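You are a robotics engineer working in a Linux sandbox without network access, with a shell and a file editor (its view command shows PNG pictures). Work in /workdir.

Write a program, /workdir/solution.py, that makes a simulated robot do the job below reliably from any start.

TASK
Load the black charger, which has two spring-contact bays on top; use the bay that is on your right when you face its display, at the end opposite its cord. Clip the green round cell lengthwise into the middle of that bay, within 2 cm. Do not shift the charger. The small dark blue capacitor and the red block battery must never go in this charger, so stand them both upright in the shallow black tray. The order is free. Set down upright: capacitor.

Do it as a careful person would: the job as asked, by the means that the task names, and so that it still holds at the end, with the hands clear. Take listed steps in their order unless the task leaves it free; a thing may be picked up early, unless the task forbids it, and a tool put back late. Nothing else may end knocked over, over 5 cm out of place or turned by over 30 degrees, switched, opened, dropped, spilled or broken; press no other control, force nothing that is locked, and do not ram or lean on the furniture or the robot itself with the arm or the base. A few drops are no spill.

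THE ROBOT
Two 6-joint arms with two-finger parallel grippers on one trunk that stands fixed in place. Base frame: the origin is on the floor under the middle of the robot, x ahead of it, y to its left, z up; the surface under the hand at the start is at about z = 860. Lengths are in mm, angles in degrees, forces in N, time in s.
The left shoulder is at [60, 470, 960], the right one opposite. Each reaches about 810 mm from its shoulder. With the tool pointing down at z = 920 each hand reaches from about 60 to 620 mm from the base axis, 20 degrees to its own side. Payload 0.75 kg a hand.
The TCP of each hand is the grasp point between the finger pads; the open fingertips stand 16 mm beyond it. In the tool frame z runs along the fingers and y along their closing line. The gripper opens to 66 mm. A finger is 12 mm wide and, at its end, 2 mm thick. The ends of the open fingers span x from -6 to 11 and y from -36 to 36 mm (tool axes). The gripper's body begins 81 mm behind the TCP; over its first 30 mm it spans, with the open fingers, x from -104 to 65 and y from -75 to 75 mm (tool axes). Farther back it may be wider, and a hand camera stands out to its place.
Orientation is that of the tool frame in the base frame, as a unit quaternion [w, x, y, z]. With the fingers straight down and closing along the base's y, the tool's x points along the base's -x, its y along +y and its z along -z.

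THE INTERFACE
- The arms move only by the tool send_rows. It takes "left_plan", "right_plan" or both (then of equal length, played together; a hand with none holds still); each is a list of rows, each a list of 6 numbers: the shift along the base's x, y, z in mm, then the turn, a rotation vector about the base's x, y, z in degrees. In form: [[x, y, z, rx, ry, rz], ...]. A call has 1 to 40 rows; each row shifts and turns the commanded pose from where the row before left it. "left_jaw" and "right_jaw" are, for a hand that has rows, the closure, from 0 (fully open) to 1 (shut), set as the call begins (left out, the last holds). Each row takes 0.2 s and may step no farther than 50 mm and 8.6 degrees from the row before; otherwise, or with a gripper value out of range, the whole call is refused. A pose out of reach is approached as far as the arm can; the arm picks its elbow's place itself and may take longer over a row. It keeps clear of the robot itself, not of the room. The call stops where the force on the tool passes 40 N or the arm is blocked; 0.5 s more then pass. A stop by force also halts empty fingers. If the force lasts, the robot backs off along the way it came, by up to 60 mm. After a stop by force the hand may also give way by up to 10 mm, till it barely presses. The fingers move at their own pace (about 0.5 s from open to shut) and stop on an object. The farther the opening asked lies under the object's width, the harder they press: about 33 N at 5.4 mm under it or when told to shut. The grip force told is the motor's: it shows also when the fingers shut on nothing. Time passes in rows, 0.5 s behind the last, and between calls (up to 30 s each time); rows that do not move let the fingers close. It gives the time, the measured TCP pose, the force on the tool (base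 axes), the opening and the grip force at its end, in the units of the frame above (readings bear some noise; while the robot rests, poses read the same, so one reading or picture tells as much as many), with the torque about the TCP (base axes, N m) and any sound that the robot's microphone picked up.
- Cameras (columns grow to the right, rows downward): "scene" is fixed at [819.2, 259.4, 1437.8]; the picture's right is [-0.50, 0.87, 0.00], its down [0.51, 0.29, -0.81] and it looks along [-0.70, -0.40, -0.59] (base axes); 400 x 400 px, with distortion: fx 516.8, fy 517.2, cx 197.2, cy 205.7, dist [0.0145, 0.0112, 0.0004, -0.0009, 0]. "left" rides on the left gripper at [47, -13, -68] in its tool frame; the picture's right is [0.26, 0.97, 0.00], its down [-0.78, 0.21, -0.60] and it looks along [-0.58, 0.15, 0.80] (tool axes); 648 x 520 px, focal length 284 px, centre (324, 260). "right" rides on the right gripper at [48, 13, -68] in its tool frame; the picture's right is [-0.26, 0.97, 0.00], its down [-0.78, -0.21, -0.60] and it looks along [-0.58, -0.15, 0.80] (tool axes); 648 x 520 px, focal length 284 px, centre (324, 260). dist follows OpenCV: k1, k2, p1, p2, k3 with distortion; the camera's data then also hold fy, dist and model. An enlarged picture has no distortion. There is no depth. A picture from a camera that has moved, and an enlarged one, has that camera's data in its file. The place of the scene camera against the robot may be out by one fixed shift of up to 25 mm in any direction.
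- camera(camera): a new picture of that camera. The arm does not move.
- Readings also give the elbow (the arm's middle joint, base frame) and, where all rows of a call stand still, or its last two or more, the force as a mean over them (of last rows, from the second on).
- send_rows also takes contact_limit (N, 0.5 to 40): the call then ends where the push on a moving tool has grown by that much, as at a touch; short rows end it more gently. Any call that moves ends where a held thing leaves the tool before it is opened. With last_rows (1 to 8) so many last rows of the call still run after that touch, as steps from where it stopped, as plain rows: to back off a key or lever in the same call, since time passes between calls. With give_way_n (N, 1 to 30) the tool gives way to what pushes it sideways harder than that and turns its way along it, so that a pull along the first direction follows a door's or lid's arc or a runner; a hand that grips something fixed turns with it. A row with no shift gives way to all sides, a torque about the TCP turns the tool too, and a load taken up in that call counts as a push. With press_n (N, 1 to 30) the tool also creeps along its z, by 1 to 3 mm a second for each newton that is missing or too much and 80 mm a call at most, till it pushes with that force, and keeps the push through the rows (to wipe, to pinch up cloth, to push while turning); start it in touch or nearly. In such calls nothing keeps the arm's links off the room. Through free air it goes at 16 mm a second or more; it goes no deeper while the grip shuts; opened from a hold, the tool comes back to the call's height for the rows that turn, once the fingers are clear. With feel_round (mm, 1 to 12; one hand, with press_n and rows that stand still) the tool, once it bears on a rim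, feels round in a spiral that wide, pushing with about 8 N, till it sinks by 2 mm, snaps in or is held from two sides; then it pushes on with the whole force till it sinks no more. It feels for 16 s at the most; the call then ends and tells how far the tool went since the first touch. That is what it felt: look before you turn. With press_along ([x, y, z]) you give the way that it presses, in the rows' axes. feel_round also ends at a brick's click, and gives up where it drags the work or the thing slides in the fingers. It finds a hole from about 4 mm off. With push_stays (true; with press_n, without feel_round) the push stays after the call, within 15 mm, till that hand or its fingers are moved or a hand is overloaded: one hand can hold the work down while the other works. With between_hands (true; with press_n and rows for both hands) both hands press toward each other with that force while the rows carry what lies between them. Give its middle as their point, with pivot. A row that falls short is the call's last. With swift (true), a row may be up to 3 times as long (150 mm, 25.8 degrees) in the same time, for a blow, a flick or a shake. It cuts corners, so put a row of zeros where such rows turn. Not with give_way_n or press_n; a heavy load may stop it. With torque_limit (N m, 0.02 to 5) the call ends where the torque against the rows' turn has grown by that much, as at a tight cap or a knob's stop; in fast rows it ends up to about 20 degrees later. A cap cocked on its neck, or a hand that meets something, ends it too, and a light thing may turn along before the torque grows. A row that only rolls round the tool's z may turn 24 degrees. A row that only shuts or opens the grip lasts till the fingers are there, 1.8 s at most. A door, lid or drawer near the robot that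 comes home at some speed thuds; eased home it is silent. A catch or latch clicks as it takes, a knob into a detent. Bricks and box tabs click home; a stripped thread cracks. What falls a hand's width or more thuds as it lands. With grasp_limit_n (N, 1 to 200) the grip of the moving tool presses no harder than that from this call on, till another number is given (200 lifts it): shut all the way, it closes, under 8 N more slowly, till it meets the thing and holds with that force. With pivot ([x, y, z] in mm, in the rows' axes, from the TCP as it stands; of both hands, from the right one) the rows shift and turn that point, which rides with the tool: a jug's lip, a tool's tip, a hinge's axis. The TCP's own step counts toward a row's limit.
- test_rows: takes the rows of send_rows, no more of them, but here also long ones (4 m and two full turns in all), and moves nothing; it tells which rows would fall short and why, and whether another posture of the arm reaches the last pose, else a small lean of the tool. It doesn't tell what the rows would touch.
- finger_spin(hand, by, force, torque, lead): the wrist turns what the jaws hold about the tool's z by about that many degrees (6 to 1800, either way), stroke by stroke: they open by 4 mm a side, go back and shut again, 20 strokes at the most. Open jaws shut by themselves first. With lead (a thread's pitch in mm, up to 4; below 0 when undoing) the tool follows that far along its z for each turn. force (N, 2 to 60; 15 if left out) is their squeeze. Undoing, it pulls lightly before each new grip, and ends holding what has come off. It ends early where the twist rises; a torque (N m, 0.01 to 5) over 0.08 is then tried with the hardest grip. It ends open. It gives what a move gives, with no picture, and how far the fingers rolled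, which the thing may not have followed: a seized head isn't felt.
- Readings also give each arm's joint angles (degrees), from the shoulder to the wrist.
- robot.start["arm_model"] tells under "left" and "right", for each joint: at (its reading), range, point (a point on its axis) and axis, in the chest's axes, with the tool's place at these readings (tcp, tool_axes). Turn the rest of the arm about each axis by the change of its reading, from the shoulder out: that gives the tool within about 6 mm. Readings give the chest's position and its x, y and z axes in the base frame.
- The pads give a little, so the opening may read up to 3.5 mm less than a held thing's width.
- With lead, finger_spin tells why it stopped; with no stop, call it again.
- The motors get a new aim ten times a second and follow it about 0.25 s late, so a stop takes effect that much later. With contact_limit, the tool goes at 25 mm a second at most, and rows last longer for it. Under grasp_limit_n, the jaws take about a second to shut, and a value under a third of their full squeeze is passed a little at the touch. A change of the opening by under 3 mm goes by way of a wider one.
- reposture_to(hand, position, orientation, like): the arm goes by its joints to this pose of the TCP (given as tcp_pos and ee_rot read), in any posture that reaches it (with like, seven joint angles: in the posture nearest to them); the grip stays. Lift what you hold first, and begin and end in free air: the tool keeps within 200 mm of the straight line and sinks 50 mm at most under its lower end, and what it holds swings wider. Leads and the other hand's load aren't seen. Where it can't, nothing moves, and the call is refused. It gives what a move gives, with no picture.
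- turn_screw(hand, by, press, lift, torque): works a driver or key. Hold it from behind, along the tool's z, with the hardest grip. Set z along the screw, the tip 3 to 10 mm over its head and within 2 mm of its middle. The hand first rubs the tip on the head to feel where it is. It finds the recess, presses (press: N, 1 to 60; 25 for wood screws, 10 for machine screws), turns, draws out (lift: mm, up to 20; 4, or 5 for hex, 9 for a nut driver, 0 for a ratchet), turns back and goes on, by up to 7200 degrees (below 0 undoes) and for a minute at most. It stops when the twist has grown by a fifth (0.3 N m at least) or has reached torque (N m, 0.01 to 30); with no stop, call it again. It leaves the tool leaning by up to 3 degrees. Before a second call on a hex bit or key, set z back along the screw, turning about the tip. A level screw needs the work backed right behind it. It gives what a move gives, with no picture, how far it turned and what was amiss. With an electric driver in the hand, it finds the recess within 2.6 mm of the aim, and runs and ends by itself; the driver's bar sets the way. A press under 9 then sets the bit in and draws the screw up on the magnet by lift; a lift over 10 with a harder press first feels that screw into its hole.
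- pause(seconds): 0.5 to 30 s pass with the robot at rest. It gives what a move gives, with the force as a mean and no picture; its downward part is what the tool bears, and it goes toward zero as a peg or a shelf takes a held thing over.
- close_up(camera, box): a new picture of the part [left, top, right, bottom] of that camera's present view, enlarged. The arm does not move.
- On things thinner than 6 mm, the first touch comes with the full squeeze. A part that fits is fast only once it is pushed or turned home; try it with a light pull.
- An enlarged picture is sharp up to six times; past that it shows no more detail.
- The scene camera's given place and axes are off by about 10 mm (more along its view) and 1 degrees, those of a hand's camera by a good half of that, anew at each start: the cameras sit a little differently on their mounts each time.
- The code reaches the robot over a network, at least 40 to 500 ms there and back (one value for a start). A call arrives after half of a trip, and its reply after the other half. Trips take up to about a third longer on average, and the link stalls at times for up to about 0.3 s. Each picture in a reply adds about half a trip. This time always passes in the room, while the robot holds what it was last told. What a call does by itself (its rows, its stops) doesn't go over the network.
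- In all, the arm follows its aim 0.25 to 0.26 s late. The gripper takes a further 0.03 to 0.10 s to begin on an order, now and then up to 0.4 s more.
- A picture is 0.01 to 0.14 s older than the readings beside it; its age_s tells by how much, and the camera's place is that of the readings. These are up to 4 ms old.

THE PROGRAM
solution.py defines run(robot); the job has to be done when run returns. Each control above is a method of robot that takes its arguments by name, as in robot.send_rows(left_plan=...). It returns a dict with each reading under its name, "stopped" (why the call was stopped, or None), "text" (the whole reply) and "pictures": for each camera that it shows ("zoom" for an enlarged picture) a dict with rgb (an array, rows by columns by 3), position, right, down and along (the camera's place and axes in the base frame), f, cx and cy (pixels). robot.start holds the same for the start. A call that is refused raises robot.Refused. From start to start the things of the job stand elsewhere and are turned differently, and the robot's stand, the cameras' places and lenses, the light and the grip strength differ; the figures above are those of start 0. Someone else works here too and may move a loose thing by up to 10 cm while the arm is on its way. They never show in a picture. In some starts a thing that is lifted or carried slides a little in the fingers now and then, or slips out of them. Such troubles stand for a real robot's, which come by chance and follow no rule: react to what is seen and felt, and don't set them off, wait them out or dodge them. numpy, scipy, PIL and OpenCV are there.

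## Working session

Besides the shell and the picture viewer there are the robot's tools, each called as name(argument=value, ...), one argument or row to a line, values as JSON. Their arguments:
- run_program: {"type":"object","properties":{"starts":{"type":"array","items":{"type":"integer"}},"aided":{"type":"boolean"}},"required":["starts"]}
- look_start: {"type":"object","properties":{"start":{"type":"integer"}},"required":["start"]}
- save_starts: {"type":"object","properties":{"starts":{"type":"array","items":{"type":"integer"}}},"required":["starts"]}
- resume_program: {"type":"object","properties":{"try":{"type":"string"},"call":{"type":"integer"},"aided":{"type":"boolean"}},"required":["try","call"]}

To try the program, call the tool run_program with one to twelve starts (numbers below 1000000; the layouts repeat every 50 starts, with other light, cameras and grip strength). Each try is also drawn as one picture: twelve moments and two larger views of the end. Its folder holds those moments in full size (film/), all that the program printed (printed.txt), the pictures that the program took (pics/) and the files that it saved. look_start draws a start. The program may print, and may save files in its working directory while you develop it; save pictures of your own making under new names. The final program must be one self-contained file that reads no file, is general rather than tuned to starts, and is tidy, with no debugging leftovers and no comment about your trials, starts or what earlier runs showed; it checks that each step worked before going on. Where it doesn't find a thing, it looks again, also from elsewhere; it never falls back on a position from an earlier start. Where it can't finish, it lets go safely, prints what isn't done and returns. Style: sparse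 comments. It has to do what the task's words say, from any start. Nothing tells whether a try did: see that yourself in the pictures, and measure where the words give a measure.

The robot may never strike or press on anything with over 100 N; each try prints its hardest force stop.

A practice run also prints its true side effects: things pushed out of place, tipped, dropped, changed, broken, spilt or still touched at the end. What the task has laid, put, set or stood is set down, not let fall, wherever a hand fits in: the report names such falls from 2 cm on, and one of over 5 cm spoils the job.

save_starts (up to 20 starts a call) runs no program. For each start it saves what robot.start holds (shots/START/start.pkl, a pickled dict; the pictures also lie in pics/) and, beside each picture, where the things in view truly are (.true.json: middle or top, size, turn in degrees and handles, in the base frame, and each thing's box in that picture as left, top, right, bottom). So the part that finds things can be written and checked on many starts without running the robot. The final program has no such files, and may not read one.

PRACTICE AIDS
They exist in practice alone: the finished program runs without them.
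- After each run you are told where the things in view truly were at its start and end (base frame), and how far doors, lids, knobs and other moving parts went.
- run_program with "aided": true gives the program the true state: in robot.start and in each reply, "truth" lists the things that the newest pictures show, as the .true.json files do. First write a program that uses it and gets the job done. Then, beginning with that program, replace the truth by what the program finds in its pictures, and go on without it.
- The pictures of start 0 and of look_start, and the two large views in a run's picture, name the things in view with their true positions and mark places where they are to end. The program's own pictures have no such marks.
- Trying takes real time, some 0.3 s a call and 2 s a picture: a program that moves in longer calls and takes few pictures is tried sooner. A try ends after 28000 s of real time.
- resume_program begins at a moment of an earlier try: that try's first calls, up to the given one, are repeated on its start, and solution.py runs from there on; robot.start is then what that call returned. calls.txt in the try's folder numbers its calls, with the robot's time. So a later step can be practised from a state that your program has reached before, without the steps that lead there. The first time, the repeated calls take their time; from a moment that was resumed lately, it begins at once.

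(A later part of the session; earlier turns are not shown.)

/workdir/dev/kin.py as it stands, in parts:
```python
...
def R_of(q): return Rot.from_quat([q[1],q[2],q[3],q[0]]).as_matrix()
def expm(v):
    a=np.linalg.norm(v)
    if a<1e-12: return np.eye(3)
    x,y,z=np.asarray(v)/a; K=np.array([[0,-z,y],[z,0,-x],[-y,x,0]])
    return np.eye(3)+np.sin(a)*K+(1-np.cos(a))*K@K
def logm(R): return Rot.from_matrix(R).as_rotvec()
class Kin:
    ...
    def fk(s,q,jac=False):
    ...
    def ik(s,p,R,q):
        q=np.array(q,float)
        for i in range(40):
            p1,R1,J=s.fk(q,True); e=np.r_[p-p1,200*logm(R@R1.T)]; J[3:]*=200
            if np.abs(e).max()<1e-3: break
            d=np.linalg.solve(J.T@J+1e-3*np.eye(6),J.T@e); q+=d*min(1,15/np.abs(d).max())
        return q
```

```bash
cd /workdir; cat > dev/base.py <<'E'

import pickle
LOG=[]
DOWN=expm([0,np.pi,0])
def rx(a): return expm([np.radians(a),0,0])
def ry(a): return expm([0,np.radians(a),0])
def rz(a): return expm([0,0,np.radians(a)])
np.set_printoptions(precision=2,suppress=True,linewidth=170)
class Dev:
    def __init__(s,robot):
        s.robot=robot; s.last=robot.start; s.K={h:Kin(robot.start,h) for h in('left','right')}
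        s.cmd={h:[np.array(robot.start[h+'_tcp_pos']),R_of(robot.start[h+'_ee_rot'])] for h in s.K}
        LOG.append(('start',{},dict(robot.start),{}))
    def call(s,name,**k):
        r=getattr(s.robot,name)(**k)
        if 'left_tcp_pos' in r: s.last=r
        LOG.append((name,k,dict(r),{h:(s.qc(h),s.q(h)) for h in s.K}))
        return r
    def q(s,h):
        q=np.array(s.last[h+'_joint angles'])[[0,1,3,4,5,6]]
        return q
    def qc(s,h): return s.K[h].ik(*s.cmd[h],s.q(h))
    def go(s,h,p,R,jaw=None,step=25,still=0,**k):
        p0,R0=s.cmd[h]
        d=np.array(p)-p0; rv=np.degrees(logm(R@R0.T))
        n=int(max(1,np.ceil(np.linalg.norm(d)/step),np.ceil(np.linalg.norm(rv)/7)))
        kw={h+'_plan':[[float(x) for x in np.r_[d/n,rv/n]]]*n+[[0]*6]*still}
        if jaw is not None: kw[h+'_jaw']=jaw
        s.cmd[h]=[np.array(p,float),R]
        return s.call('send_rows',**kw,**k)
    def goq(s,h,q,**k): return s.go(h,*s.K[h].fk(q),**k)
    def save(s): pickle.dump(LOG,open('log.pkl','wb'))
E
cat > dev/e2.py <<'E'
def run(robot):
    d=Dev(robot)
    d.go('right',[280,-300,1060],DOWN)
    for P,R in (([400,80,1020],rx(-20)@rz(-90)@DOWN),([300,200,1000],DOWN)):
        h='left'
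        d.go(h,P,R); q0=d.qc(h); print('q0',q0)
        x=0
        for st in [0.6]*7+[-0.6]*14+[0.6]*7+[0,0,4,-8,8,-4]:
            x+=st
            r=d.goq(h,q0+x*np.array([1,1,-1,1,1,1.]))
            print('%5.1f'%x,d.q(h)-q0,'err',d.q(h)-d.qc(h),r[h+'_force'])
    d.save()
E
cat dev/kin.py dev/base.py dev/e2.py > solution.py
```

```text
(no output)
```

run_program(
  starts=[0,3],
)

```text
start 0: the program ran to its end; ended at 75 s after 71 calls; force stops 0; side effects: none; picture: runs/004_start0/film.png
truly, at the start (base frame, mm): rechargeable cell middle [368.0, -72.0, 867.0], turned 0.0 degrees; right charger bay top [448.0, 50.0, 896.0], turned 0.0 degrees; capacitor middle [279.0, 98.0, 875.0], turned 64.0 degrees; antistatic tray top [380.0, -200.0, 863.0], turned 0.0 degrees; block battery middle [362.0, 200.0, 884.0], turned 26.0 degrees; antistatic tray middle [380.0, -200.0, 871.0], turned 0.0 degrees; left contact spring middle [413.0, 25.0, 903.0], slid to -0.0 (shut 0.0, open 3.0); cell charger middle [430.0, 50.0, 883.0], turned 0.0 degrees; right contact spring middle [448.0, 25.0, 903.0], slid to -0.0 (shut 0.0, open 3.0); cell charger cord middle [451.0, 202.0, 878.0]; antistatic brush middle [490.0, 220.0, 868.0], turned 0.0 degrees; cell charger plug middle [440.0, 300.0, 881.0], turned 0.0 degrees; supply lead plug middle [538.0, 0.0, 863.0], turned -90.0 degrees; cleaning cloth middle [318.0, 368.0, 861.0]; four-port controller board middle [576.0, -324.0, 882.0], turned -90.0 degrees; blue audio board middle [535.0, 282.0, 865.0], turned -98.0 degrees
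truly, at the end (base frame, mm): rechargeable cell middle [368.0, -72.0, 867.0], turned 0.0 degrees; right charger bay top [448.0, 50.0, 896.0], turned 0.0 degrees; capacitor middle [279.0, 98.0, 875.0], turned 64.0 degrees; antistatic tray top [380.0, -200.0, 863.0], turned 0.0 degrees; block battery middle [362.0, 200.0, 884.0], turned 26.0 degrees; cell charger cord middle [451.0, 202.0, 878.0]; cell charger plug middle [440.0, 300.0, 881.0], turned 0.0 degrees; cleaning cloth middle [318.0, 368.0, 861.0]; left contact spring middle [413.0, 25.0, 903.0], slid to -0.0 (shut 0.0, open 3.0); cell charger middle [430.0, 50.0, 883.0], turned 0.0 degrees; antistatic brush middle [490.0, 220.0, 868.0], turned 0.0 degrees; antistatic tray middle [380.0, -200.0, 871.0], turned 0.0 degrees; right contact spring middle [448.0, 25.0, 903.0], slid to -0.0 (shut 0.0, open 3.0); blue audio board middle [535.0, 282.0, 865.0], turned -98.0 degrees; supply lead plug middle [538.0, 0.0, 863.0], turned -90.0 degrees; four-port controller board middle [576.0, -324.0, 882.0], turned -90.0 degrees
truly, parts that move: left contact spring slides from 0 (shut) to 3 (open) mm: -0 at the start, -0 to -0 on the way, -0 at the end; right contact spring slides from 0 (shut) to 3 (open) mm: -0 at the start, -0 to -0 on the way, -0 at the end
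4 -2.1   2.07  2.33  1.99] err [-0.06  0.64 -0.3   0.27  0.53  0.19] [11.0, -14.5, 3.3]
  1.2 [ 1.24  1.74 -1.4   1.57  1.73  1.19] err [ 0.04  0.54 -0.2   0.37  0.53 -0.01] [11.3, -14.8, 3.9]
  0.6 [ 0.44  1.34 -0.9   1.07  1.23  0.59] err [-0.16  0.74 -0.3   0.47  0.63 -0.01] [12.0, -13.8, 3.8]
 -0.0 [-0.26  0.64 -0.3   0.57  0.63 -0.01] err [-0.26  0.64 -0.3   0.57  0.63 -0.01] [11.2, -13.9, 2.4]
 -0.6 [-0.96  0.14  0.3  -0.03 -0.17 -1.01] err [-0.36  0.74 -0.3   0.57  0.43 -0.41] [10.9, -12.5, 2.2]
 -1.2 [-1.46 -0.46  0.8  -0.63 -0.57 -1.41] err [-0.26  0.74 -0.4   0.57  0.63 -0.21] [11.4, -13.3, 3.0]
 -1.8 [-1.96 -1.16  1.6  -1.33 -1.47 -2.11] err [-0.16  0.64 -0.2   0.47  0.33 -0.31] [11.5, -13.5, 3.7]
 -2.4 [-2.66 -1.76  2.1  -1.73 -1.87 -2.71] err [-0.26  0.64 -0.3   0.67  0.53 -0.31] [11.7, -12.9, 2.8]
 -3.0 [-3.16 -2.36  2.8  -2.53 -2.67 -2.91] err [-0.16  0.64 -0.2   0.47  0.33  0.09] [11.5, -12.3, 2.7]
 -3.6 [-3.76 -3.16  3.4  -3.13 -3.27 -3.81] err [-0.16  0.44 -0.2   0.47  0.33 -0.21] [11.3, -13.4, 4.2]
 -4.2 [-4.56 -3.46  3.6  -3.43 -3.47 -4.51] err [-0.36  0.74 -0.6   0.77  0.73 -0.31] [11.1, -11.7, 3.1]
 -3.6 [-4.16 -3.56  3.7  -3.43 -3.47 -4.51] err [-0.56  0.04  0.1   0.17  0.13 -0.91] [4.4, -3.9, -2.2]
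 -3.0 [-3.56 -3.56  3.6  -2.73 -2.87 -3.51] err [-0.56 -0.56  0.6   0.27  0.13 -0.51] [-5.0, 5.9, -6.1]
 -2.4 [-2.96 -3.56  3.1  -2.13 -2.37 -3.11] err [-0.56 -1.16  0.7   0.27  0.03 -0.71] [-7.4, 9.0, -6.9]
 -1.8 [-2.36 -3.26  2.5  -1.73 -1.77 -2.21] err [-0.56 -1.46  0.7   0.07  0.03 -0.41] [-8.8, 10.9, -6.1]
 -1.2 [-1.56 -2.56  1.9  -1.23 -1.07 -1.61] err [-0.36 -1.36  0.7  -0.03  0.13 -0.41] [-8.3, 10.8, -7.5]
 -0.6 [-0.96 -2.06  1.4  -0.63 -0.57 -1.11] err [-0.36 -1.46  0.8  -0.03  0.03 -0.51] [-9.1, 11.9, -6.3]
  0.0 [-0.36 -1.56  0.8  -0.03 -0.27 -0.21] err [-0.36 -1.56  0.8  -0.03 -0.27 -0.21] [-10.4, 11.4, -6.7]
  0.0 [-0.36 -1.56  0.8   0.17 -0.07 -0.21] err [-0.36 -1.56  0.8   0.17 -0.07 -0.21] [-9.9, 10.8, -4.9]
  0.0 [-0.36 -1.56  0.8   0.17 -0.07 -0.21] err [-0.36 -1.56  0.8   0.17 -0.07 -0.21] [-8.3, 9.7, -5.7]
  4.0 [ 3.64  2.54 -3.1   3.87  3.83  3.79] err [-0.36 -1.46  0.9  -0.13 -0.17 -0.21] [-9.3, 12.8, -5.6]
 -4.0 [-4.26 -3.26  3.4  -3.33 -3.27 -4.31] err [-0.26  0.74 -0.6   0.67  0.73 -0.31] [11.8, -12.9, 3.1]
  4.0 [ 3.74  2.44 -3.1   3.77  3.73  3.89] err [-0.26 -1.56  0.9  -0.23 -0.27 -0.11] [-8.4, 11.9, -5.1]
  0.0 [-0.26  0.84 -0.4   0.47  0.53 -0.21] err [-0.26  0.84 -0.4   0.47  0.53 -0.21] [11.4, -12.9, 2.9]

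start 3: the program ran to its end; ended at 70 s after 71 calls; force stops 0; side effects: none; picture: runs/004_start3/film.png
truly, at the start (base frame, mm): rechargeable cell middle [330.0, -194.0, 867.0], turned 0.0 degrees; right charger bay top [498.0, 0.0, 896.0], turned 0.0 degrees; capacitor middle [407.0, 81.0, 875.0], turned -173.0 degrees; antistatic tray top [430.0, -250.0, 863.0], turned 0.0 degrees; block battery middle [330.0, 209.0, 884.0], turned 96.0 degrees; cell charger middle [480.0, 0.0, 883.0], turned 0.0 degrees; cell charger cord middle [501.0, 152.0, 878.0]; antistatic tray middle [430.0, -250.0, 871.0], turned 0.0 degrees; cell charger plug middle [490.0, 250.0, 881.0], turned 0.0 degrees; antistatic brush middle [540.0, 170.0, 868.0], turned 0.0 degrees; cleaning cloth middle [368.0, 318.0, 861.0]; supply lead plug middle [588.0, -50.0, 863.0], turned -90.0 degrees; blue audio board middle [585.0, 232.0, 865.0], turned -98.0 degrees; supply lead middle [666.0, 49.0, 863.0]
truly, at the end (base frame, mm): rechargeable cell middle [330.0, -194.0, 867.0], turned 0.0 degrees; right charger bay top [498.0, 0.0, 896.0], turned 0.0 degrees; capacitor middle [407.0, 81.0, 875.0], turned -173.0 degrees; antistatic tray top [430.0, -250.0, 863.0], turned 0.0 degrees; block battery middle [330.0, 209.0, 884.0], turned 96.0 degrees; cleaning cloth middle [368.0, 318.0, 861.0]; cell charger plug middle [490.0, 250.0, 881.0], turned 0.0 degrees; cell charger cord middle [501.0, 152.0, 878.0]; antistatic tray middle [430.0, -250.0, 871.0], turned 0.0 degrees; antistatic brush middle [540.0, 170.0, 868.0], turned 0.0 degrees; cell charger middle [480.0, 0.0, 883.0], turned 0.0 degrees; blue audio board middle [585.0, 232.0, 865.0], turned -98.0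 degrees; lab beaker middle [575.0, 390.0, 907.0], turned -90.0 degrees; four-port controller board middle [626.0, -374.0, 882.0], turned -90.0 degrees; ultrasonic bath power switch middle [667.0, 324.0, 891.0], turned to -12.0 degrees (shut -12.0, open 12.0); supply lead plug middle [588.0, -50.0, 863.0], turned -90.0 degrees
truly, parts that move: fan push switch slides from 0 (shut) to 3 (open) mm: -0 at the start, -0 to -0 on the way, -0 at the end; ultrasonic bath power switch turns from -12 (shut) to 12 (open) degrees: -12 at the start, -12 to -12 on the way, -12 at the end
-2.1   2.17  2.33  1.92] err [ 0.07  0.54 -0.3   0.37  0.53  0.12] [10.3, -14.8, 3.2]
  1.2 [ 1.27  1.84 -1.7   1.57  1.93  1.42] err [ 0.07  0.64 -0.5   0.37  0.73  0.22] [11.0, -14.5, 4.4]
  0.6 [ 0.57  1.34 -1.3   0.97  1.43  0.32] err [-0.03  0.74 -0.7   0.37  0.83 -0.28] [11.0, -13.4, 3.5]
 -0.0 [-0.13  0.34 -0.2   0.47  0.33 -0.28] err [-0.13  0.34 -0.2   0.47  0.33 -0.28] [11.7, -12.0, 3.0]
 -0.6 [-0.83 -0.06  0.4  -0.03 -0.27 -0.88] err [-0.23  0.54 -0.2   0.57  0.33 -0.28] [11.1, -13.3, 3.2]
 -1.2 [-1.43 -0.66  0.9  -0.43 -0.67 -1.28] err [-0.23  0.54 -0.3   0.77  0.53 -0.08] [10.5, -12.4, 3.1]
 -1.8 [-2.03 -1.36  1.4  -1.13 -1.07 -2.28] err [-0.23  0.44 -0.4   0.67  0.73 -0.48] [10.2, -12.0, 3.8]
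 -2.4 [-2.53 -1.96  2.1  -1.63 -1.77 -2.68] err [-0.13  0.44 -0.3   0.77  0.63 -0.28] [11.5, -13.2, 4.7]
 -3.0 [-3.03 -2.56  2.8  -2.53 -2.47 -2.98] err [-0.03  0.44 -0.2   0.47  0.53  0.02] [10.4, -13.0, 3.8]
 -3.6 [-3.73 -3.26  3.5  -2.83 -3.17 -4.08] err [-0.13  0.34 -0.1   0.77  0.43 -0.48] [10.9, -12.7, 3.7]
 -4.2 [-4.33 -3.86  4.2  -3.63 -3.97 -4.38] err [-0.13  0.34 -0.    0.57  0.23 -0.18] [12.3, -13.3, 3.6]
 -3.6 [-4.03 -3.96  4.3  -3.43 -3.77 -4.28] err [-0.43 -0.36  0.7   0.17 -0.17 -0.68] [-0.5, 1.6, -6.4]
 -3.0 [-3.73 -3.96  3.7  -2.83 -2.87 -4.08] err [-0.73 -0.96  0.7   0.17  0.13 -1.08] [-7.5, 8.6, -6.6]
 -2.4 [-2.93 -3.76  3.   -2.13 -2.47 -2.88] err [-0.53 -1.36  0.6   0.27 -0.07 -0.48] [-10.4, 10.4, -6.0]
 -1.8 [-2.33 -3.26  2.4  -1.53 -1.77 -2.48] err [-0.53 -1.46  0.6   0.27  0.03 -0.68] [-9.6, 10.6, -6.8]
 -1.2 [-1.63 -2.56  1.7  -1.13 -0.97 -1.88] err [-0.43 -1.36  0.5   0.07  0.23 -0.68] [-8.8, 11.4, -6.1]
 -0.6 [-1.03 -2.06  1.2  -0.43 -0.67 -0.98] err [-0.43 -1.46  0.6   0.17 -0.07 -0.38] [-8.9, 11.4, -5.1]
  0.0 [-0.33 -1.36  0.7  -0.03  0.03 -0.48] err [-0.33 -1.36  0.7  -0.03  0.03 -0.48] [-9.4, 11.4, -7.1]
  0.0 [-0.23 -1.36  0.6  -0.03  0.03 -0.38] err [-0.23 -1.36  0.6  -0.03  0.03 -0.38] [-7.6, 10.8, -5.7]
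  0.0 [-0.23 -1.36  0.6  -0.03  0.03 -0.38] err [-0.23 -1.36  0.6  -0.03  0.03 -0.38] [-7.6, 10.3, -5.1]
  4.0 [ 3.67  2.74 -3.7   3.97  4.23  3.72] err [-0.33 -1.26  0.3  -0.03  0.23 -0.28] [-8.3, 13.1, -4.9]
 -4.0 [-4.13 -3.76  3.8  -3.43 -3.27 -4.38] err [-0.13  0.24 -0.2   0.57  0.73 -0.38] [11.1, -11.6, 4.3]
  4.0 [ 3.97  1.84 -2.4   3.97  3.63  4.22] err [-0.03 -2.16  1.6  -0.03 -0.37  0.22] [-8.9, 12.2, -5.7]
  0.0 [ 0.37  0.84 -0.5   0.37  0.63  0.22] err [ 0.37  0.84 -0.5   0.37  0.63  0.22] [10.5, -14.0, 3.5]
```

```bash
cd /workdir; head -38 runs/004_start0/printed.txt | cut -c1-130; sed -n 36,46p runs/004_start3/printed.txt | cut -c1-130
```

```text
q0 [ 43.43  22.16  69.27  14.86  75.04 -48.76]
  0.6 [-0.13  0.84 -1.37  1.64  2.66 -0.04] err [-0.73  0.24 -0.77  1.04  2.06 -0.64] [-15.0, 15.0, -7.9]
  1.2 [ 0.47  1.24 -1.57  2.34  2.76  0.76] err [-0.73  0.04 -0.37  1.14  1.56 -0.44] [-16.4, 14.2, -7.5]
  1.8 [ 1.17  1.74 -1.97  2.54  3.26  1.16] err [-0.63 -0.06 -0.17  0.74  1.46 -0.64] [-16.0, 16.2, -7.3]
  2.4 [ 1.87  2.34 -2.47  3.14  3.86  2.06] err [-0.53 -0.06 -0.07  0.74  1.46 -0.34] [-13.7, 15.4, -6.6]
  3.0 [ 2.37  2.94 -3.17  3.94  4.46  2.56] err [-0.63 -0.06 -0.17  0.94  1.46 -0.44] [-14.6, 16.6, -7.7]
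  3.6 [ 2.97  3.74 -4.07  4.44  5.36  3.56] err [-0.63  0.14 -0.47  0.84  1.76 -0.04] [-15.5, 16.6, -7.2]
  4.2 [ 3.57  4.34 -4.47  5.04  5.76  3.86] err [-0.63  0.14 -0.27  0.84  1.56 -0.34] [-14.9, 16.7, -6.9]
  3.6 [ 3.27  4.44 -4.77  4.94  5.76  3.56] err [-0.33  0.84 -1.17  1.34  2.16 -0.04] [-1.9, 1.2, 0.2]
  3.0 [ 2.57  4.44 -4.47  4.44  5.16  3.06] err [-0.43  1.44 -1.47  1.44  2.16  0.06] [9.4, -10.6, 6.4]
  2.4 [ 1.97  4.44 -4.17  3.74  4.86  2.36] err [-0.43  2.04 -1.77  1.34  2.46 -0.04] [7.5, -8.0, 2.7]
  1.8 [ 1.67  4.34 -3.67  2.84  4.26  1.86] err [-0.13  2.54 -1.87  1.04  2.46  0.06] [17.4, -18.7, 5.5]
  1.2 [ 0.97  3.94 -2.87  2.44  3.36  1.06] err [-0.23  2.74 -1.67  1.24  2.16 -0.14] [17.2, -18.6, 5.4]
  0.6 [ 0.27  3.54 -2.47  1.94  3.16  0.36] err [-0.33  2.94 -1.87  1.34  2.56 -0.24] [18.6, -18.4, 4.1]
 -0.0 [-0.33  2.84 -1.87  1.14  2.36  0.06] err [-0.33  2.84 -1.87  1.14  2.36  0.06] [18.9, -18.4, 4.0]
 -0.6 [-0.93  2.34 -1.57  0.54  2.06 -0.74] err [-0.33  2.94 -2.17  1.14  2.66 -0.14] [19.2, -17.2, 5.5]
 -1.2 [-1.53  1.74 -0.87  0.14  1.56 -1.34] err [-0.33  2.94 -2.07  1.34  2.76 -0.14] [18.9, -17.8, 5.6]
 -1.8 [-2.03  0.94  0.03 -0.66  0.66 -1.94] err [-0.23  2.74 -1.77  1.14  2.46 -0.14] [18.3, -15.6, 3.9]
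 -2.4 [-2.73  0.34  0.53 -1.36  0.26 -2.54] err [-0.33  2.74 -1.87  1.04  2.66 -0.14] [18.3, -16.0, 4.9]
 -3.0 [-3.43 -0.26  1.13 -1.66 -0.24 -3.44] err [-0.43  2.74 -1.87  1.34  2.76 -0.44] [18.6, -16.0, 4.9]
 -3.6 [-4.03 -0.96  1.73 -2.36 -0.94 -4.14] err [-0.43  2.64 -1.87  1.24  2.66 -0.54] [18.4, -15.2, 5.2]
 -4.2 [-4.63 -1.56  2.33 -2.96 -1.54 -4.44] err [-0.43  2.64 -1.87  1.24  2.66 -0.24] [16.6, -13.8, 4.2]
 -3.6 [-4.33 -1.56  2.33 -2.46 -1.34 -4.24] err [-0.73  2.04 -1.27  1.14  2.26 -0.64] [-0.7, 1.9, -7.0]
 -3.0 [-3.63 -1.56  2.13 -2.26 -0.94 -3.44] err [-0.63  1.44 -0.87  0.74  2.06 -0.44] [-5.0, 5.3, -5.8]
 -2.4 [-3.13 -1.56  1.33 -1.46 -0.14 -3.14] err [-0.73  0.84 -1.07  0.94  2.26 -0.74] [-13.2, 11.3, -8.1]
 -1.8 [-2.43 -1.56  0.93 -0.96  0.16 -2.44] err [-0.63  0.24 -0.87  0.84  1.96 -0.64] [-12.7, 11.4, -5.5]
 -1.2 [-1.83 -1.06  0.43 -0.26  0.56 -1.74] err [-0.63  0.14 -0.77  0.94  1.76 -0.54] [-15.1, 13.7, -6.2]
 -0.6 [-1.43 -0.56  0.13  0.44  1.06 -1.44] err [-0.83  0.04 -0.47  1.04  1.66 -0.84] [-16.1, 13.4, -7.8]
  0.0 [-0.73  0.24 -0.67  1.04  1.96 -0.44] err [-0.73  0.24 -0.67  1.04  1.96 -0.44] [-16.6, 14.9, -7.6]
  0.0 [-0.63  0.24 -0.67  1.04  1.96 -0.44] err [-0.63  0.24 -0.67  1.04  1.96 -0.44] [-13.7, 12.2, -5.9]
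  0.0 [-0.63  0.24 -0.77  1.04  2.06 -0.44] err [-0.63  0.24 -0.77  1.04  2.06 -0.44] [-12.5, 11.9, -5.7]
  4.0 [ 3.27  4.04 -4.47  4.84  5.56  3.66] err [-0.73  0.04 -0.47  0.84  1.56 -0.34] [-15.6, 16.7, -7.7]
 -4.0 [-4.43 -1.46  2.33 -2.66 -1.34 -4.24] err [-0.43  2.54 -1.67  1.34  2.66 -0.24] [18.7, -15.3, 4.7]
  4.0 [ 3.37  4.34 -4.77  4.64  5.76  3.66] err [-0.63  0.34 -0.77  0.64  1.76 -0.34] [-15.0, 16.6, -7.0]
  0.0 [-0.33  2.74 -1.67  1.34  2.26 -0.04] err [-0.33  2.74 -1.67  1.34  2.26 -0.04] [15.9, -15.2, 3.0]
q0 [48.36  1.46 99.8   0.03 78.77 48.31]
  0.6 [ 0.24  0.54 -0.3   0.57  0.73  0.39] err [-0.36 -0.06  0.3  -0.03  0.13 -0.21] [0.9, -0.1, -3.9]
  1.2 [ 0.84  0.54 -0.6   1.17  1.33  0.79] err [-0.36 -0.66  0.6  -0.03  0.13 -0.41] [-7.2, 7.7, -6.4]
q0 [48.33  1.46 99.8   0.03 78.77 48.28]
  0.6 [ 0.07  0.74 -0.5   0.77  0.93 -0.08] err [-0.53  0.14  0.1   0.17  0.33 -0.68] [-1.4, 2.4, -6.5]
  1.2 [ 0.57  0.74 -0.6   1.27  1.03  0.72] err [-0.63 -0.46  0.6   0.07 -0.17 -0.48] [-3.9, 5.5, -7.6]
  1.8 [ 1.17  0.74 -1.2   1.87  1.73  1.12] err [-0.63 -1.06  0.6   0.07 -0.07 -0.68] [-7.7, 10.7, -6.4]
  2.4 [ 1.97  1.04 -1.7   2.37  2.13  1.92] err [-0.43 -1.36  0.7  -0.03 -0.27 -0.48] [-8.1, 12.5, -5.8]
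  3.0 [ 2.67  1.54 -2.3   2.87  2.93  2.52] err [-0.33 -1.46  0.7  -0.13 -0.07 -0.48] [-9.1, 12.8, -5.1]
  3.6 [ 3.37  2.04 -2.8   3.47  3.53  3.62] err [-0.23 -1.56  0.8  -0.13 -0.07  0.02] [-9.3, 12.0, -5.9]
  4.2 [ 4.07  2.74 -3.4   4.07  4.13  4.22] err [-0.13 -1.46  0.8  -0.13 -0.07  0.02] [-8.9, 12.8, -5.9]
  3.6 [ 3.47  2.74 -3.5   3.97  4.13  3.72] err [-0.13 -0.86  0.1   0.37  0.53  0.12] [-3.1, 2.9, -0.1]
  3.0 [ 2.97  2.74 -3.4   3.37  3.53  3.22] err [-0.03 -0.26 -0.4   0.37  0.53  0.22] [5.2, -8.6, 5.4]
  2.4 [ 2.27  2.74 -3.    2.97  3.23  2.12] err [-0.13  0.34 -0.6   0.57  0.83 -0.28] [10.1, -12.3, 4.3]
```

```bash
cd /workdir; cat > dev/a2.py <<'E'
import cv2,numpy as np,json
P='runs/003_start0/pics/'
im=cv2.imread(P+'006_zoom.png'); j=json.load(open(P+'006_zoom.json')); print(j)
im2=cv2.imread(P+'024_zoom.png'); print(json.load(open(P+'024_zoom.json')),im2.shape)
g=lambda im:(255*(im/255.)**0.55).astype(np.uint8)
# top corners in the scene zoom: (x,y) charger frame
src=np.float32([[191,93],[488,226],[349,458],[33,300]])*im2.shape[0]/520
dst=np.float32([[-42,-48],[-42,48],[42,48],[42,-48]])
S=8
to=lambda d:np.float32([(d[:,1]+56)*S,(d[:,0]+50)*S]).T
H=cv2.getPerspectiveTransform(src,to(dst)); a=cv2.warpPerspective(g(im2),H,(112*S,100*S),flags=cv2.INTER_CUBIC)
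src=np.float32([[50,45],[615,190],[42,458],[437,450]])
# use plus marks from the first rectification
gray=cv2.cvtColor(a,cv2.COLOR_BGR2GRAY); n,l,st,c=cv2.connectedComponentsWithStats((gray>215).astype(np.uint8))
for i in range(1,n):
    if 150<st[i,4]<3000: print(st[i],c[i][1]/S-50,c[i][0]/S-56)
for v in range(-50,51,10):
    cv2.line(a,(int((v+56)*S),0),(int((v+56)*S),12),(0,0,255),1); cv2.line(a,(0,int((v+50)*S)),(12,int((v+50)*S)),(0,0,255),1)
    cv2.putText(a,str(v),(int((v+56)*S),24),0,0.4,(0,0,255)); cv2.putText(a,str(v),(14,int((v+50)*S)),0,0.4,(0,0,255))
cv2.imwrite('dev/t.png',a)
E
python3 dev/a2.py
```

```text
{'position': [358.9, 40.1, 1030.4], 'right': [-0.256, 0.9666, 0.004], 'down': [0.7774, 0.2034, 0.5951], 'along': [0.5745, 0.1555, -0.8036], 'f': 739.8, 'cx': 334.4, 'cy': 416.0, 'age_s': 0.044}
{'position': [819.2, 259.4, 1437.8], 'right': [-0.4994, 0.8663, 0.0], 'down': [0.5095, 0.2937, -0.8088], 'along': [-0.7007, -0.4039, -0.5881], 'f': 1881.9, 'cx': 171.4, 'cy': -342.2, 'age_s': 0.05} (400, 400, 3)
[697 227  49  47 836] -18.775568181818183 34.106758373205736
[695 507  48  47 822] 16.233272506082727 33.83120437956204
```

View /workdir/dev/t.png

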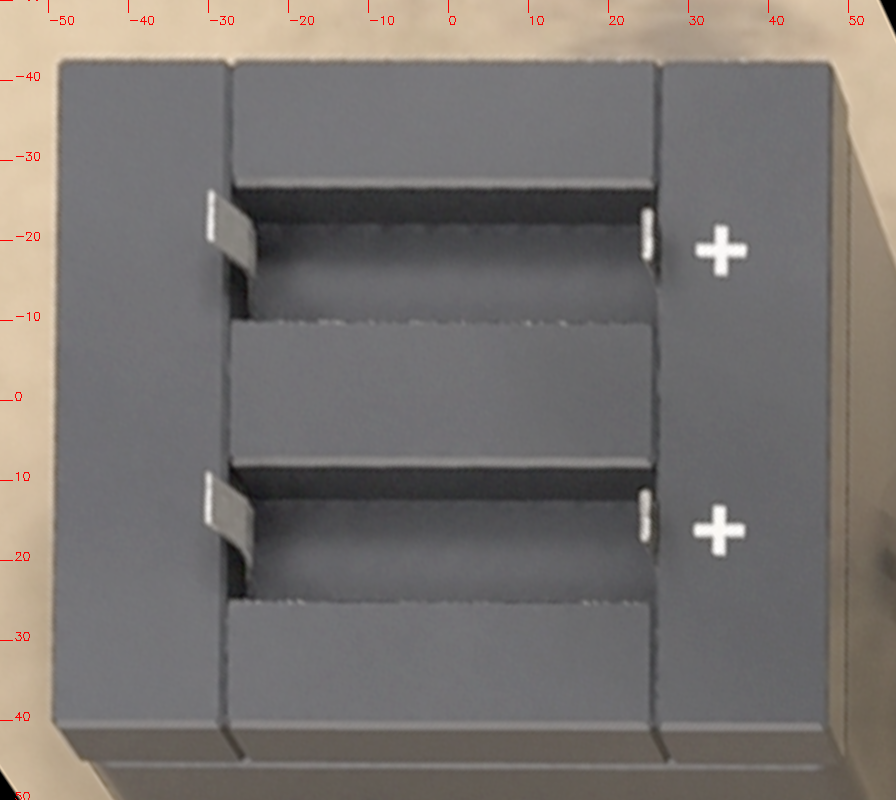

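```bash
cd /workdir; cat > dev/e3.py <<'E'
def truth(r,name):
    return [t for t in r['truth'] if t['name']==name and 'centre' in t][0]
def zoom_at(d,h,P,rad):
    p=np.array(d.last[h+'_tcp_pos']); R=R_of(d.last[h+'_ee_rot']); s=1 if h=='left' else -1
    c=p+R@[47.5,-13*s,-68]; A=R@np.array([[0.26*s,0.97,0],[-0.78,0.21*s,-0.6],[-0.58,0.15*s,0.8]]).T
    v=(P-c)@A; f=d.robot.start['pictures'][h]['f']; u=v[:2]/v[2]*f+[324,260]; w=min(250,rad*f/v[2]+25)
    u=np.clip(u,[w*1.246,w],[648-w*1.246,520-w])
    return d.call('close_up',camera=h,box=[int(u[0]-w*1.246),int(u[1]-w),int(u[0]+w*1.246),int(u[1]+w)])
def run(robot):
    d=Dev(robot); C=np.array(truth(robot.start,'cell charger')['centre'])+[0,0,23]
    rng=np.random.default_rng(1)
    for h,o in(('left','right'),('right','left')):
        s=1 if h=='left' else -1
        d.go(o,[260,-330*s,1080],DOWN)
        d.go(h,[300,100*s,1000],DOWN)
        for jaw in(0,0.4,0.75,1):
            d.go(h,[300,100*s,1000],DOWN,jaw=jaw,still=3)
            d.call('camera',camera=h); d.call('close_up',camera=h,box=[186,100,462,321])
        d.go(h,[300,100*s,1050],DOWN,jaw=0)
        n=0
        while n<(20 if h=='left' else 10):
            P=C+[rng.uniform(-170,20),s*rng.uniform(-40,200),rng.uniform(90,220)]
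            v=C-P; yaw=np.degrees(np.arctan2(v[1],v[0]))+rng.uniform(-25,25)
            if abs(yaw)>115: continue
            el=np.degrees(np.arctan2(np.hypot(v[0],v[1])+47,-v[2]+68))
            R=rz(yaw)@ry(-(el-22+rng.uniform(-6,6)))@rx(rng.uniform(-8,8))@DOWN
            W=P-R[:,2]*200
            if np.linalg.norm(W-[60,470*s,960])>590 or R[2,2]>-0.8: continue
            n+=1
            d.go(h,P,R,still=1)
            zoom_at(d,h,C,65)
    d.save()
E
cat dev/kin.py dev/base.py dev/e3.py > solution.py
```

```text
(no output)
```

run_program(
  starts=[0,5,6,19],
  aided=true,
)

```text
start 0: the program ran to its end; ended at 111 s after 90 calls; force stops 0; side effects: none; picture: runs/005_start0/film.png
truly, at the start (base frame, mm): rechargeable cell middle [368.0, -72.0, 867.0], turned 0.0 degrees; right charger bay top [448.0, 50.0, 896.0], turned 0.0 degrees; capacitor middle [279.0, 98.0, 875.0], turned 64.0 degrees; antistatic tray top [380.0, -200.0, 863.0], turned 0.0 degrees; block battery middle [362.0, 200.0, 884.0], turned 26.0 degrees; antistatic tray middle [380.0, -200.0, 871.0], turned 0.0 degrees; left contact spring middle [413.0, 25.0, 903.0], slid to -0.0 (shut 0.0, open 3.0); cell charger middle [430.0, 50.0, 883.0], turned 0.0 degrees; right contact spring middle [448.0, 25.0, 903.0], slid to -0.0 (shut 0.0, open 3.0); cell charger cord middle [451.0, 202.0, 878.0]; antistatic brush middle [490.0, 220.0, 868.0], turned 0.0 degrees; cell charger plug middle [440.0, 300.0, 881.0], turned 0.0 degrees; supply lead plug middle [538.0, 0.0, 863.0], turned -90.0 degrees; cleaning cloth middle [318.0, 368.0, 861.0]; four-port controller board middle [576.0, -324.0, 882.0], turned -90.0 degrees; blue audio board middle [535.0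, 282.0, 865.0], turned -98.0 degrees
truly, at the end (base frame, mm): rechargeable cell middle [368.0, -72.0, 867.0], turned 0.0 degrees; right charger bay top [448.0, 50.0, 896.0], turned 0.0 degrees; capacitor middle [279.0, 98.0, 875.0], turned 64.0 degrees; antistatic tray top [380.0, -200.0, 863.0], turned 0.0 degrees; block battery middle [362.0, 200.0, 884.0], turned 26.0 degrees; left contact spring middle [413.0, 25.0, 903.0], slid to -0.0 (shut 0.0, open 3.0); cell charger middle [430.0, 50.0, 883.0], turned 0.0 degrees; right contact spring middle [448.0, 25.0, 903.0], slid to -0.0 (shut 0.0, open 3.0); cleaning cloth middle [318.0, 368.0, 861.0]; cell charger plug middle [440.0, 300.0, 881.0], turned 0.0 degrees; cell charger cord middle [451.0, 202.0, 878.0]; antistatic brush middle [490.0, 220.0, 868.0], turned 0.0 degrees; supply lead plug middle [538.0, 0.0, 863.0], turned -90.0 degrees; antistatic tray middle [380.0, -200.0, 871.0], turned 0.0 degrees; lab beaker middle [525.0, 440.0, 907.0], turned -90.0 degrees; blue audio board middle [535.0, 282.0, 865.0], turned -98.0 degrees
truly, parts that move: left contact spring slides from 0 (shut) to 3 (open) mm: -0 at the start, -0 to -0 on the way, -0 at the end; right contact spring slides from 0 (shut) to 3 (open) mm: -0 at the start, -0 to -0 on the way, -0 at the end; fan push switch slides from 0 (shut) to 3 (open) mm: -0 at the start, -0 to -0 on the way, -0 at the end; reset lever turns from 0 (shut) to 22 (open) degrees: -0 at the start, -0 to -0 on the way, -0 at the end; ultrasonic bath power switch turns from -12 (shut) to 12 (open) degrees: -12 at the start, -12 to -12 on the way, -12 at the end

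start 5: the program ran to its end; ended at 115 s after 90 calls; force stops 0; side effects: none; picture: runs/005_start5/film.png
truly, at the start (base frame, mm): rechargeable cell middle [318.0, -140.0, 867.0], turned 0.0 degrees; right charger bay top [448.0, 0.0, 896.0], turned 0.0 degrees; capacitor middle [440.0, 116.0, 875.0], turned -25.0 degrees; antistatic tray top [380.0, -250.0, 863.0], turned 0.0 degrees; block battery middle [295.0, 198.0, 884.0], turned 110.0 degrees; antistatic tray middle [380.0, -250.0, 871.0], turned 0.0 degrees; left contact spring middle [413.0, -25.0, 903.0], slid to -0.0 (shut 0.0, open 3.0); cell charger middle [430.0, 0.0, 883.0], turned 0.0 degrees; right contact spring middle [448.0, -25.0, 903.0], slid to -0.0 (shut 0.0, open 3.0); cell charger cord middle [459.0, 154.0, 876.0]; cell charger plug middle [440.0, 250.0, 881.0], turned 0.0 degrees; antistatic brush middle [490.0, 170.0, 868.0], turned 0.0 degrees; supply lead plug middle [538.0, -50.0, 863.0], turned -90.0 degrees; four-port controller board middle [576.0, -374.0, 882.0], turned -90.0 degrees; cleaning cloth middle [318.0, 318.0, 861.0]; fan push switch middle [630.0, -341.0, 903.0], slid to -0.0 (shut 0.0, open 3.0)
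truly, at the end (base frame, mm): rechargeable cell middle [318.0, -140.0, 867.0], turned 0.0 degrees; right charger bay top [448.0, 0.0, 896.0], turned 0.0 degrees; capacitor middle [440.0, 116.0, 875.0], turned -25.0 degrees; antistatic tray top [380.0, -250.0, 863.0], turned 0.0 degrees; block battery middle [295.0, 198.0, 884.0], turned 110.0 degrees; left contact spring middle [413.0, -25.0, 903.0], slid to -0.0 (shut 0.0, open 3.0); cell charger middle [430.0, 0.0, 883.0], turned 0.0 degrees; right contact spring middle [448.0, -25.0, 903.0], slid to -0.0 (shut 0.0, open 3.0); cleaning cloth middle [318.0, 318.0, 861.0]; cell charger cord middle [459.0, 154.0, 876.0]; antistatic brush middle [490.0, 170.0, 868.0], turned 0.0 degrees; cell charger plug middle [440.0, 250.0, 881.0], turned 0.0 degrees; supply lead plug middle [538.0, -50.0, 863.0], turned -90.0 degrees; antistatic tray middle [380.0, -250.0, 871.0], turned 0.0 degrees; lab beaker middle [525.0, 390.0, 907.0], turned -90.0 degrees; blue audio board middle [535.0, 232.0, 865.0], turned -98.0 degrees
truly, parts that move: left contact spring slides from 0 (shut) to 3 (open) mm: -0 at the start, -0 to -0 on the way, -0 at the end; right contact spring slides from 0 (shut) to 3 (open) mm: -0 at the start, -0 to -0 on the way, -0 at the end; fan push switch slides from 0 (shut) to 3 (open) mm: -0 at the start, -0 to -0 on the way, -0 at the end; reset lever turns from 0 (shut) to 22 (open) degrees: -0 at the start, -0 to -0 on the way, -0 at the end

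start 6: the program ran to its end; ended at 116 s after 90 calls; force stops 0; side effects: none; picture: runs/005_start6/film.png
truly, at the start (base frame, mm): rechargeable cell middle [295.0, -157.0, 867.0], turned 0.0 degrees; right charger bay top [448.0, 0.0, 896.0], turned 0.0 degrees; capacitor middle [411.0, 113.0, 875.0], turned 53.0 degrees; antistatic tray top [380.0, -250.0, 863.0], turned 0.0 degrees; block battery middle [259.0, 218.0, 884.0], turned 20.0 degrees; cell charger middle [430.0, 0.0, 883.0], turned 0.0 degrees; cell charger cord middle [451.0, 152.0, 878.0]; cell charger plug middle [440.0, 250.0, 881.0], turned 0.0 degrees; antistatic tray middle [380.0, -250.0, 871.0], turned 0.0 degrees; antistatic brush middle [490.0, 170.0, 868.0], turned 0.0 degrees; cleaning cloth middle [318.0, 318.0, 861.0]; blue audio board middle [535.0, 232.0, 865.0], turned -98.0 degrees; supply lead plug middle [538.0, -50.0, 863.0], turned -90.0 degrees; supply lead middle [616.0, 49.0, 863.0]; lab beaker middle [525.0, 390.0, 907.0], turned -90.0 degrees
truly, at the end (base frame, mm): rechargeable cell middle [295.0, -157.0, 867.0], turned 0.0 degrees; right charger bay top [448.0, 0.0, 896.0], turned 0.0 degrees; capacitor middle [411.0, 113.0, 875.0], turned 53.0 degrees; antistatic tray top [380.0, -250.0, 863.0], turned 0.0 degrees; block battery middle [259.0, 218.0, 884.0], turned 20.0 degrees; cell charger middle [430.0, 0.0, 883.0], turned 0.0 degrees; cleaning cloth middle [318.0, 318.0, 861.0]; cell charger cord middle [451.0, 152.0, 878.0]; cell charger plug middle [440.0, 250.0, 881.0], turned 0.0 degrees; antistatic brush middle [490.0, 170.0, 868.0], turned 0.0 degrees; supply lead plug middle [538.0, -50.0, 863.0], turned -90.0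 degrees; lab beaker middle [525.0, 390.0, 907.0], turned -90.0 degrees; antistatic tray middle [380.0, -250.0, 871.0], turned 0.0 degrees; blue audio board middle [535.0, 232.0, 865.0], turned -98.0 degrees; jug of flux cleaner middle [505.0, 500.0, 923.0], turned 0.0 degrees; supply lead middle [616.0, 49.0, 863.0]
truly, parts that move: fan push switch slides from 0 (shut) to 3 (open) mm: -0 at the start, -0 to -0 on the way, -0 at the end; right contact spring slides from 0 (shut) to 3 (open) mm: -0 at the start, -0 to -0 on the way, -0 at the end; left contact spring slides from 0 (shut) to 3 (open) mm: -0 at the start, -0 to -0 on the way, -0 at the end; reset lever turns from 0 (shut) to 22 (open) degrees: -0 at the start, -0 to -0 on the way, -0 at the end

start 19: the program ran to its end; ended at 99 s after 90 calls; force stops 0; side effects: none; picture: runs/005_start19/film.png
truly, at the start (base frame, mm): rechargeable cell middle [318.0, 4.0, 867.0], turned 0.0 degrees; right charger bay top [498.0, 100.0, 896.0], turned 0.0 degrees; capacitor middle [447.0, 179.0, 875.0], turned -178.0 degrees; antistatic tray top [430.0, -150.0, 863.0], turned 0.0 degrees; block battery middle [339.0, 277.0, 884.0], turned 117.0 degrees; antistatic tray middle [430.0, -150.0, 871.0], turned 0.0 degrees; cell charger middle [480.0, 100.0, 883.0], turned 0.0 degrees; cell charger cord middle [501.0, 252.0, 878.0]; cell charger plug middle [490.0, 350.0, 881.0], turned 0.0 degrees; antistatic brush middle [540.0, 270.0, 868.0], turned 0.0 degrees; cleaning cloth middle [368.0, 418.0, 861.0]; supply lead plug middle [588.0, 50.0, 863.0], turned -90.0 degrees; blue audio board middle [585.0, 332.0, 865.0], turned -98.0 degrees; four-port controller board middle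 [626.0, -274.0, 882.0], turned -90.0 degrees; supply lead middle [666.0, 149.0, 863.0]
truly, at the end (base frame, mm): rechargeable cell middle [318.0, 4.0, 867.0], turned 0.0 degrees; right charger bay top [498.0, 100.0, 896.0], turned 0.0 degrees; capacitor middle [447.0, 179.0, 875.0], turned -178.0 degrees; antistatic tray top [430.0, -150.0, 863.0], turned 0.0 degrees; block battery middle [339.0, 277.0, 884.0], turned 117.0 degrees; left contact spring middle [463.0, 75.0, 903.0], slid to -0.0 (shut 0.0, open 3.0); right contact spring middle [498.0, 75.0, 903.0], slid to -0.0 (shut 0.0, open 3.0); cell charger middle [480.0, 100.0, 883.0], turned 0.0 degrees; antistatic tray middle [430.0, -150.0, 871.0], turned 0.0 degrees; cleaning cloth middle [368.0, 418.0, 861.0]; supply lead plug middle [588.0, 50.0, 863.0], turned -90.0 degrees; cell charger plug middle [490.0, 350.0, 881.0], turned 0.0 degrees; cell charger cord middle [501.0, 252.0, 878.0]; antistatic brush middle [540.0, 270.0, 868.0], turned 0.0 degrees; supply lead middle [666.0, 149.0, 863.0]; four-port controller board middle [626.0, -274.0, 882.0], turned -90.0 degrees
truly, parts that move: left contact spring slides from 0 (shut) to 3 (open) mm: -0 at the start, -0 to -0 on the way, -0 at the end; right contact spring slides from 0 (shut) to 3 (open) mm: -0 at the start, -0 to -0 on the way, -0 at the end; voltage dial turns from 0 (shut) to 240 (open) degrees: 0 at the start, 0 to 0 on the way, 0 at the end; reset lever turns from 0 (shut) to 22 (open) degrees: -0 at the start, -0 to -0 on the way, -0 at the end; fan push switch slides from 0 (shut) to 3 (open) mm: -0 at the start, -0 to -0 on the way, -0 at the end
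```

```bash
cd /workdir; cat > dev/logs.py <<'E'
import pickle,numpy as np,cv2
def load(p): return pickle.load(open(p+'/log.pkl','rb'))
def pics(L):
    last=L[0][2]; out=[]
    for n,k,r,x in L:
        if 'left_tcp_pos' in r: last=r; lx=x
        if n in('camera','close_up'):
            for c,p in r['pictures'].items(): out.append((k['camera'],n,p,last,lx))
    return out
def gam(im,g=0.6): return np.ascontiguousarray((255*(im[:,:,::-1]/255.)**g).astype(np.uint8))
def grid(ims,nc,path,sc=1):
    ims=[cv2.resize(i,(int(648*sc),int(520*sc)),interpolation=cv2.INTER_AREA) for i in ims]
    while len(ims)%nc: ims.append(ims[0]*0)
    cv2.imwrite(path,np.vstack([np.hstack(ims[i:i+nc]) for i in range(0,len(ims),nc)]))
E
python3 -c "
import sys; sys.path.insert(0,'dev')
from logs import *
P=pics(load('runs/005_start6'))
print([ (p[3]['left_grip_width'],p[2]['f']) for p in P[:8]])
grid([gam(p[2]['rgb']) for p in P[0:8:2]+P[1:8:2]+P[8:12]],4,'dev/t.png',0.75)
"
```

```text
[(66.3, 284.5), (66.3, 668.0), (39.8, 284.5), (39.8, 668.0), (15.9, 284.5), (15.9, 668.0), (0.0, 284.5), (0.0, 668.0)]
```

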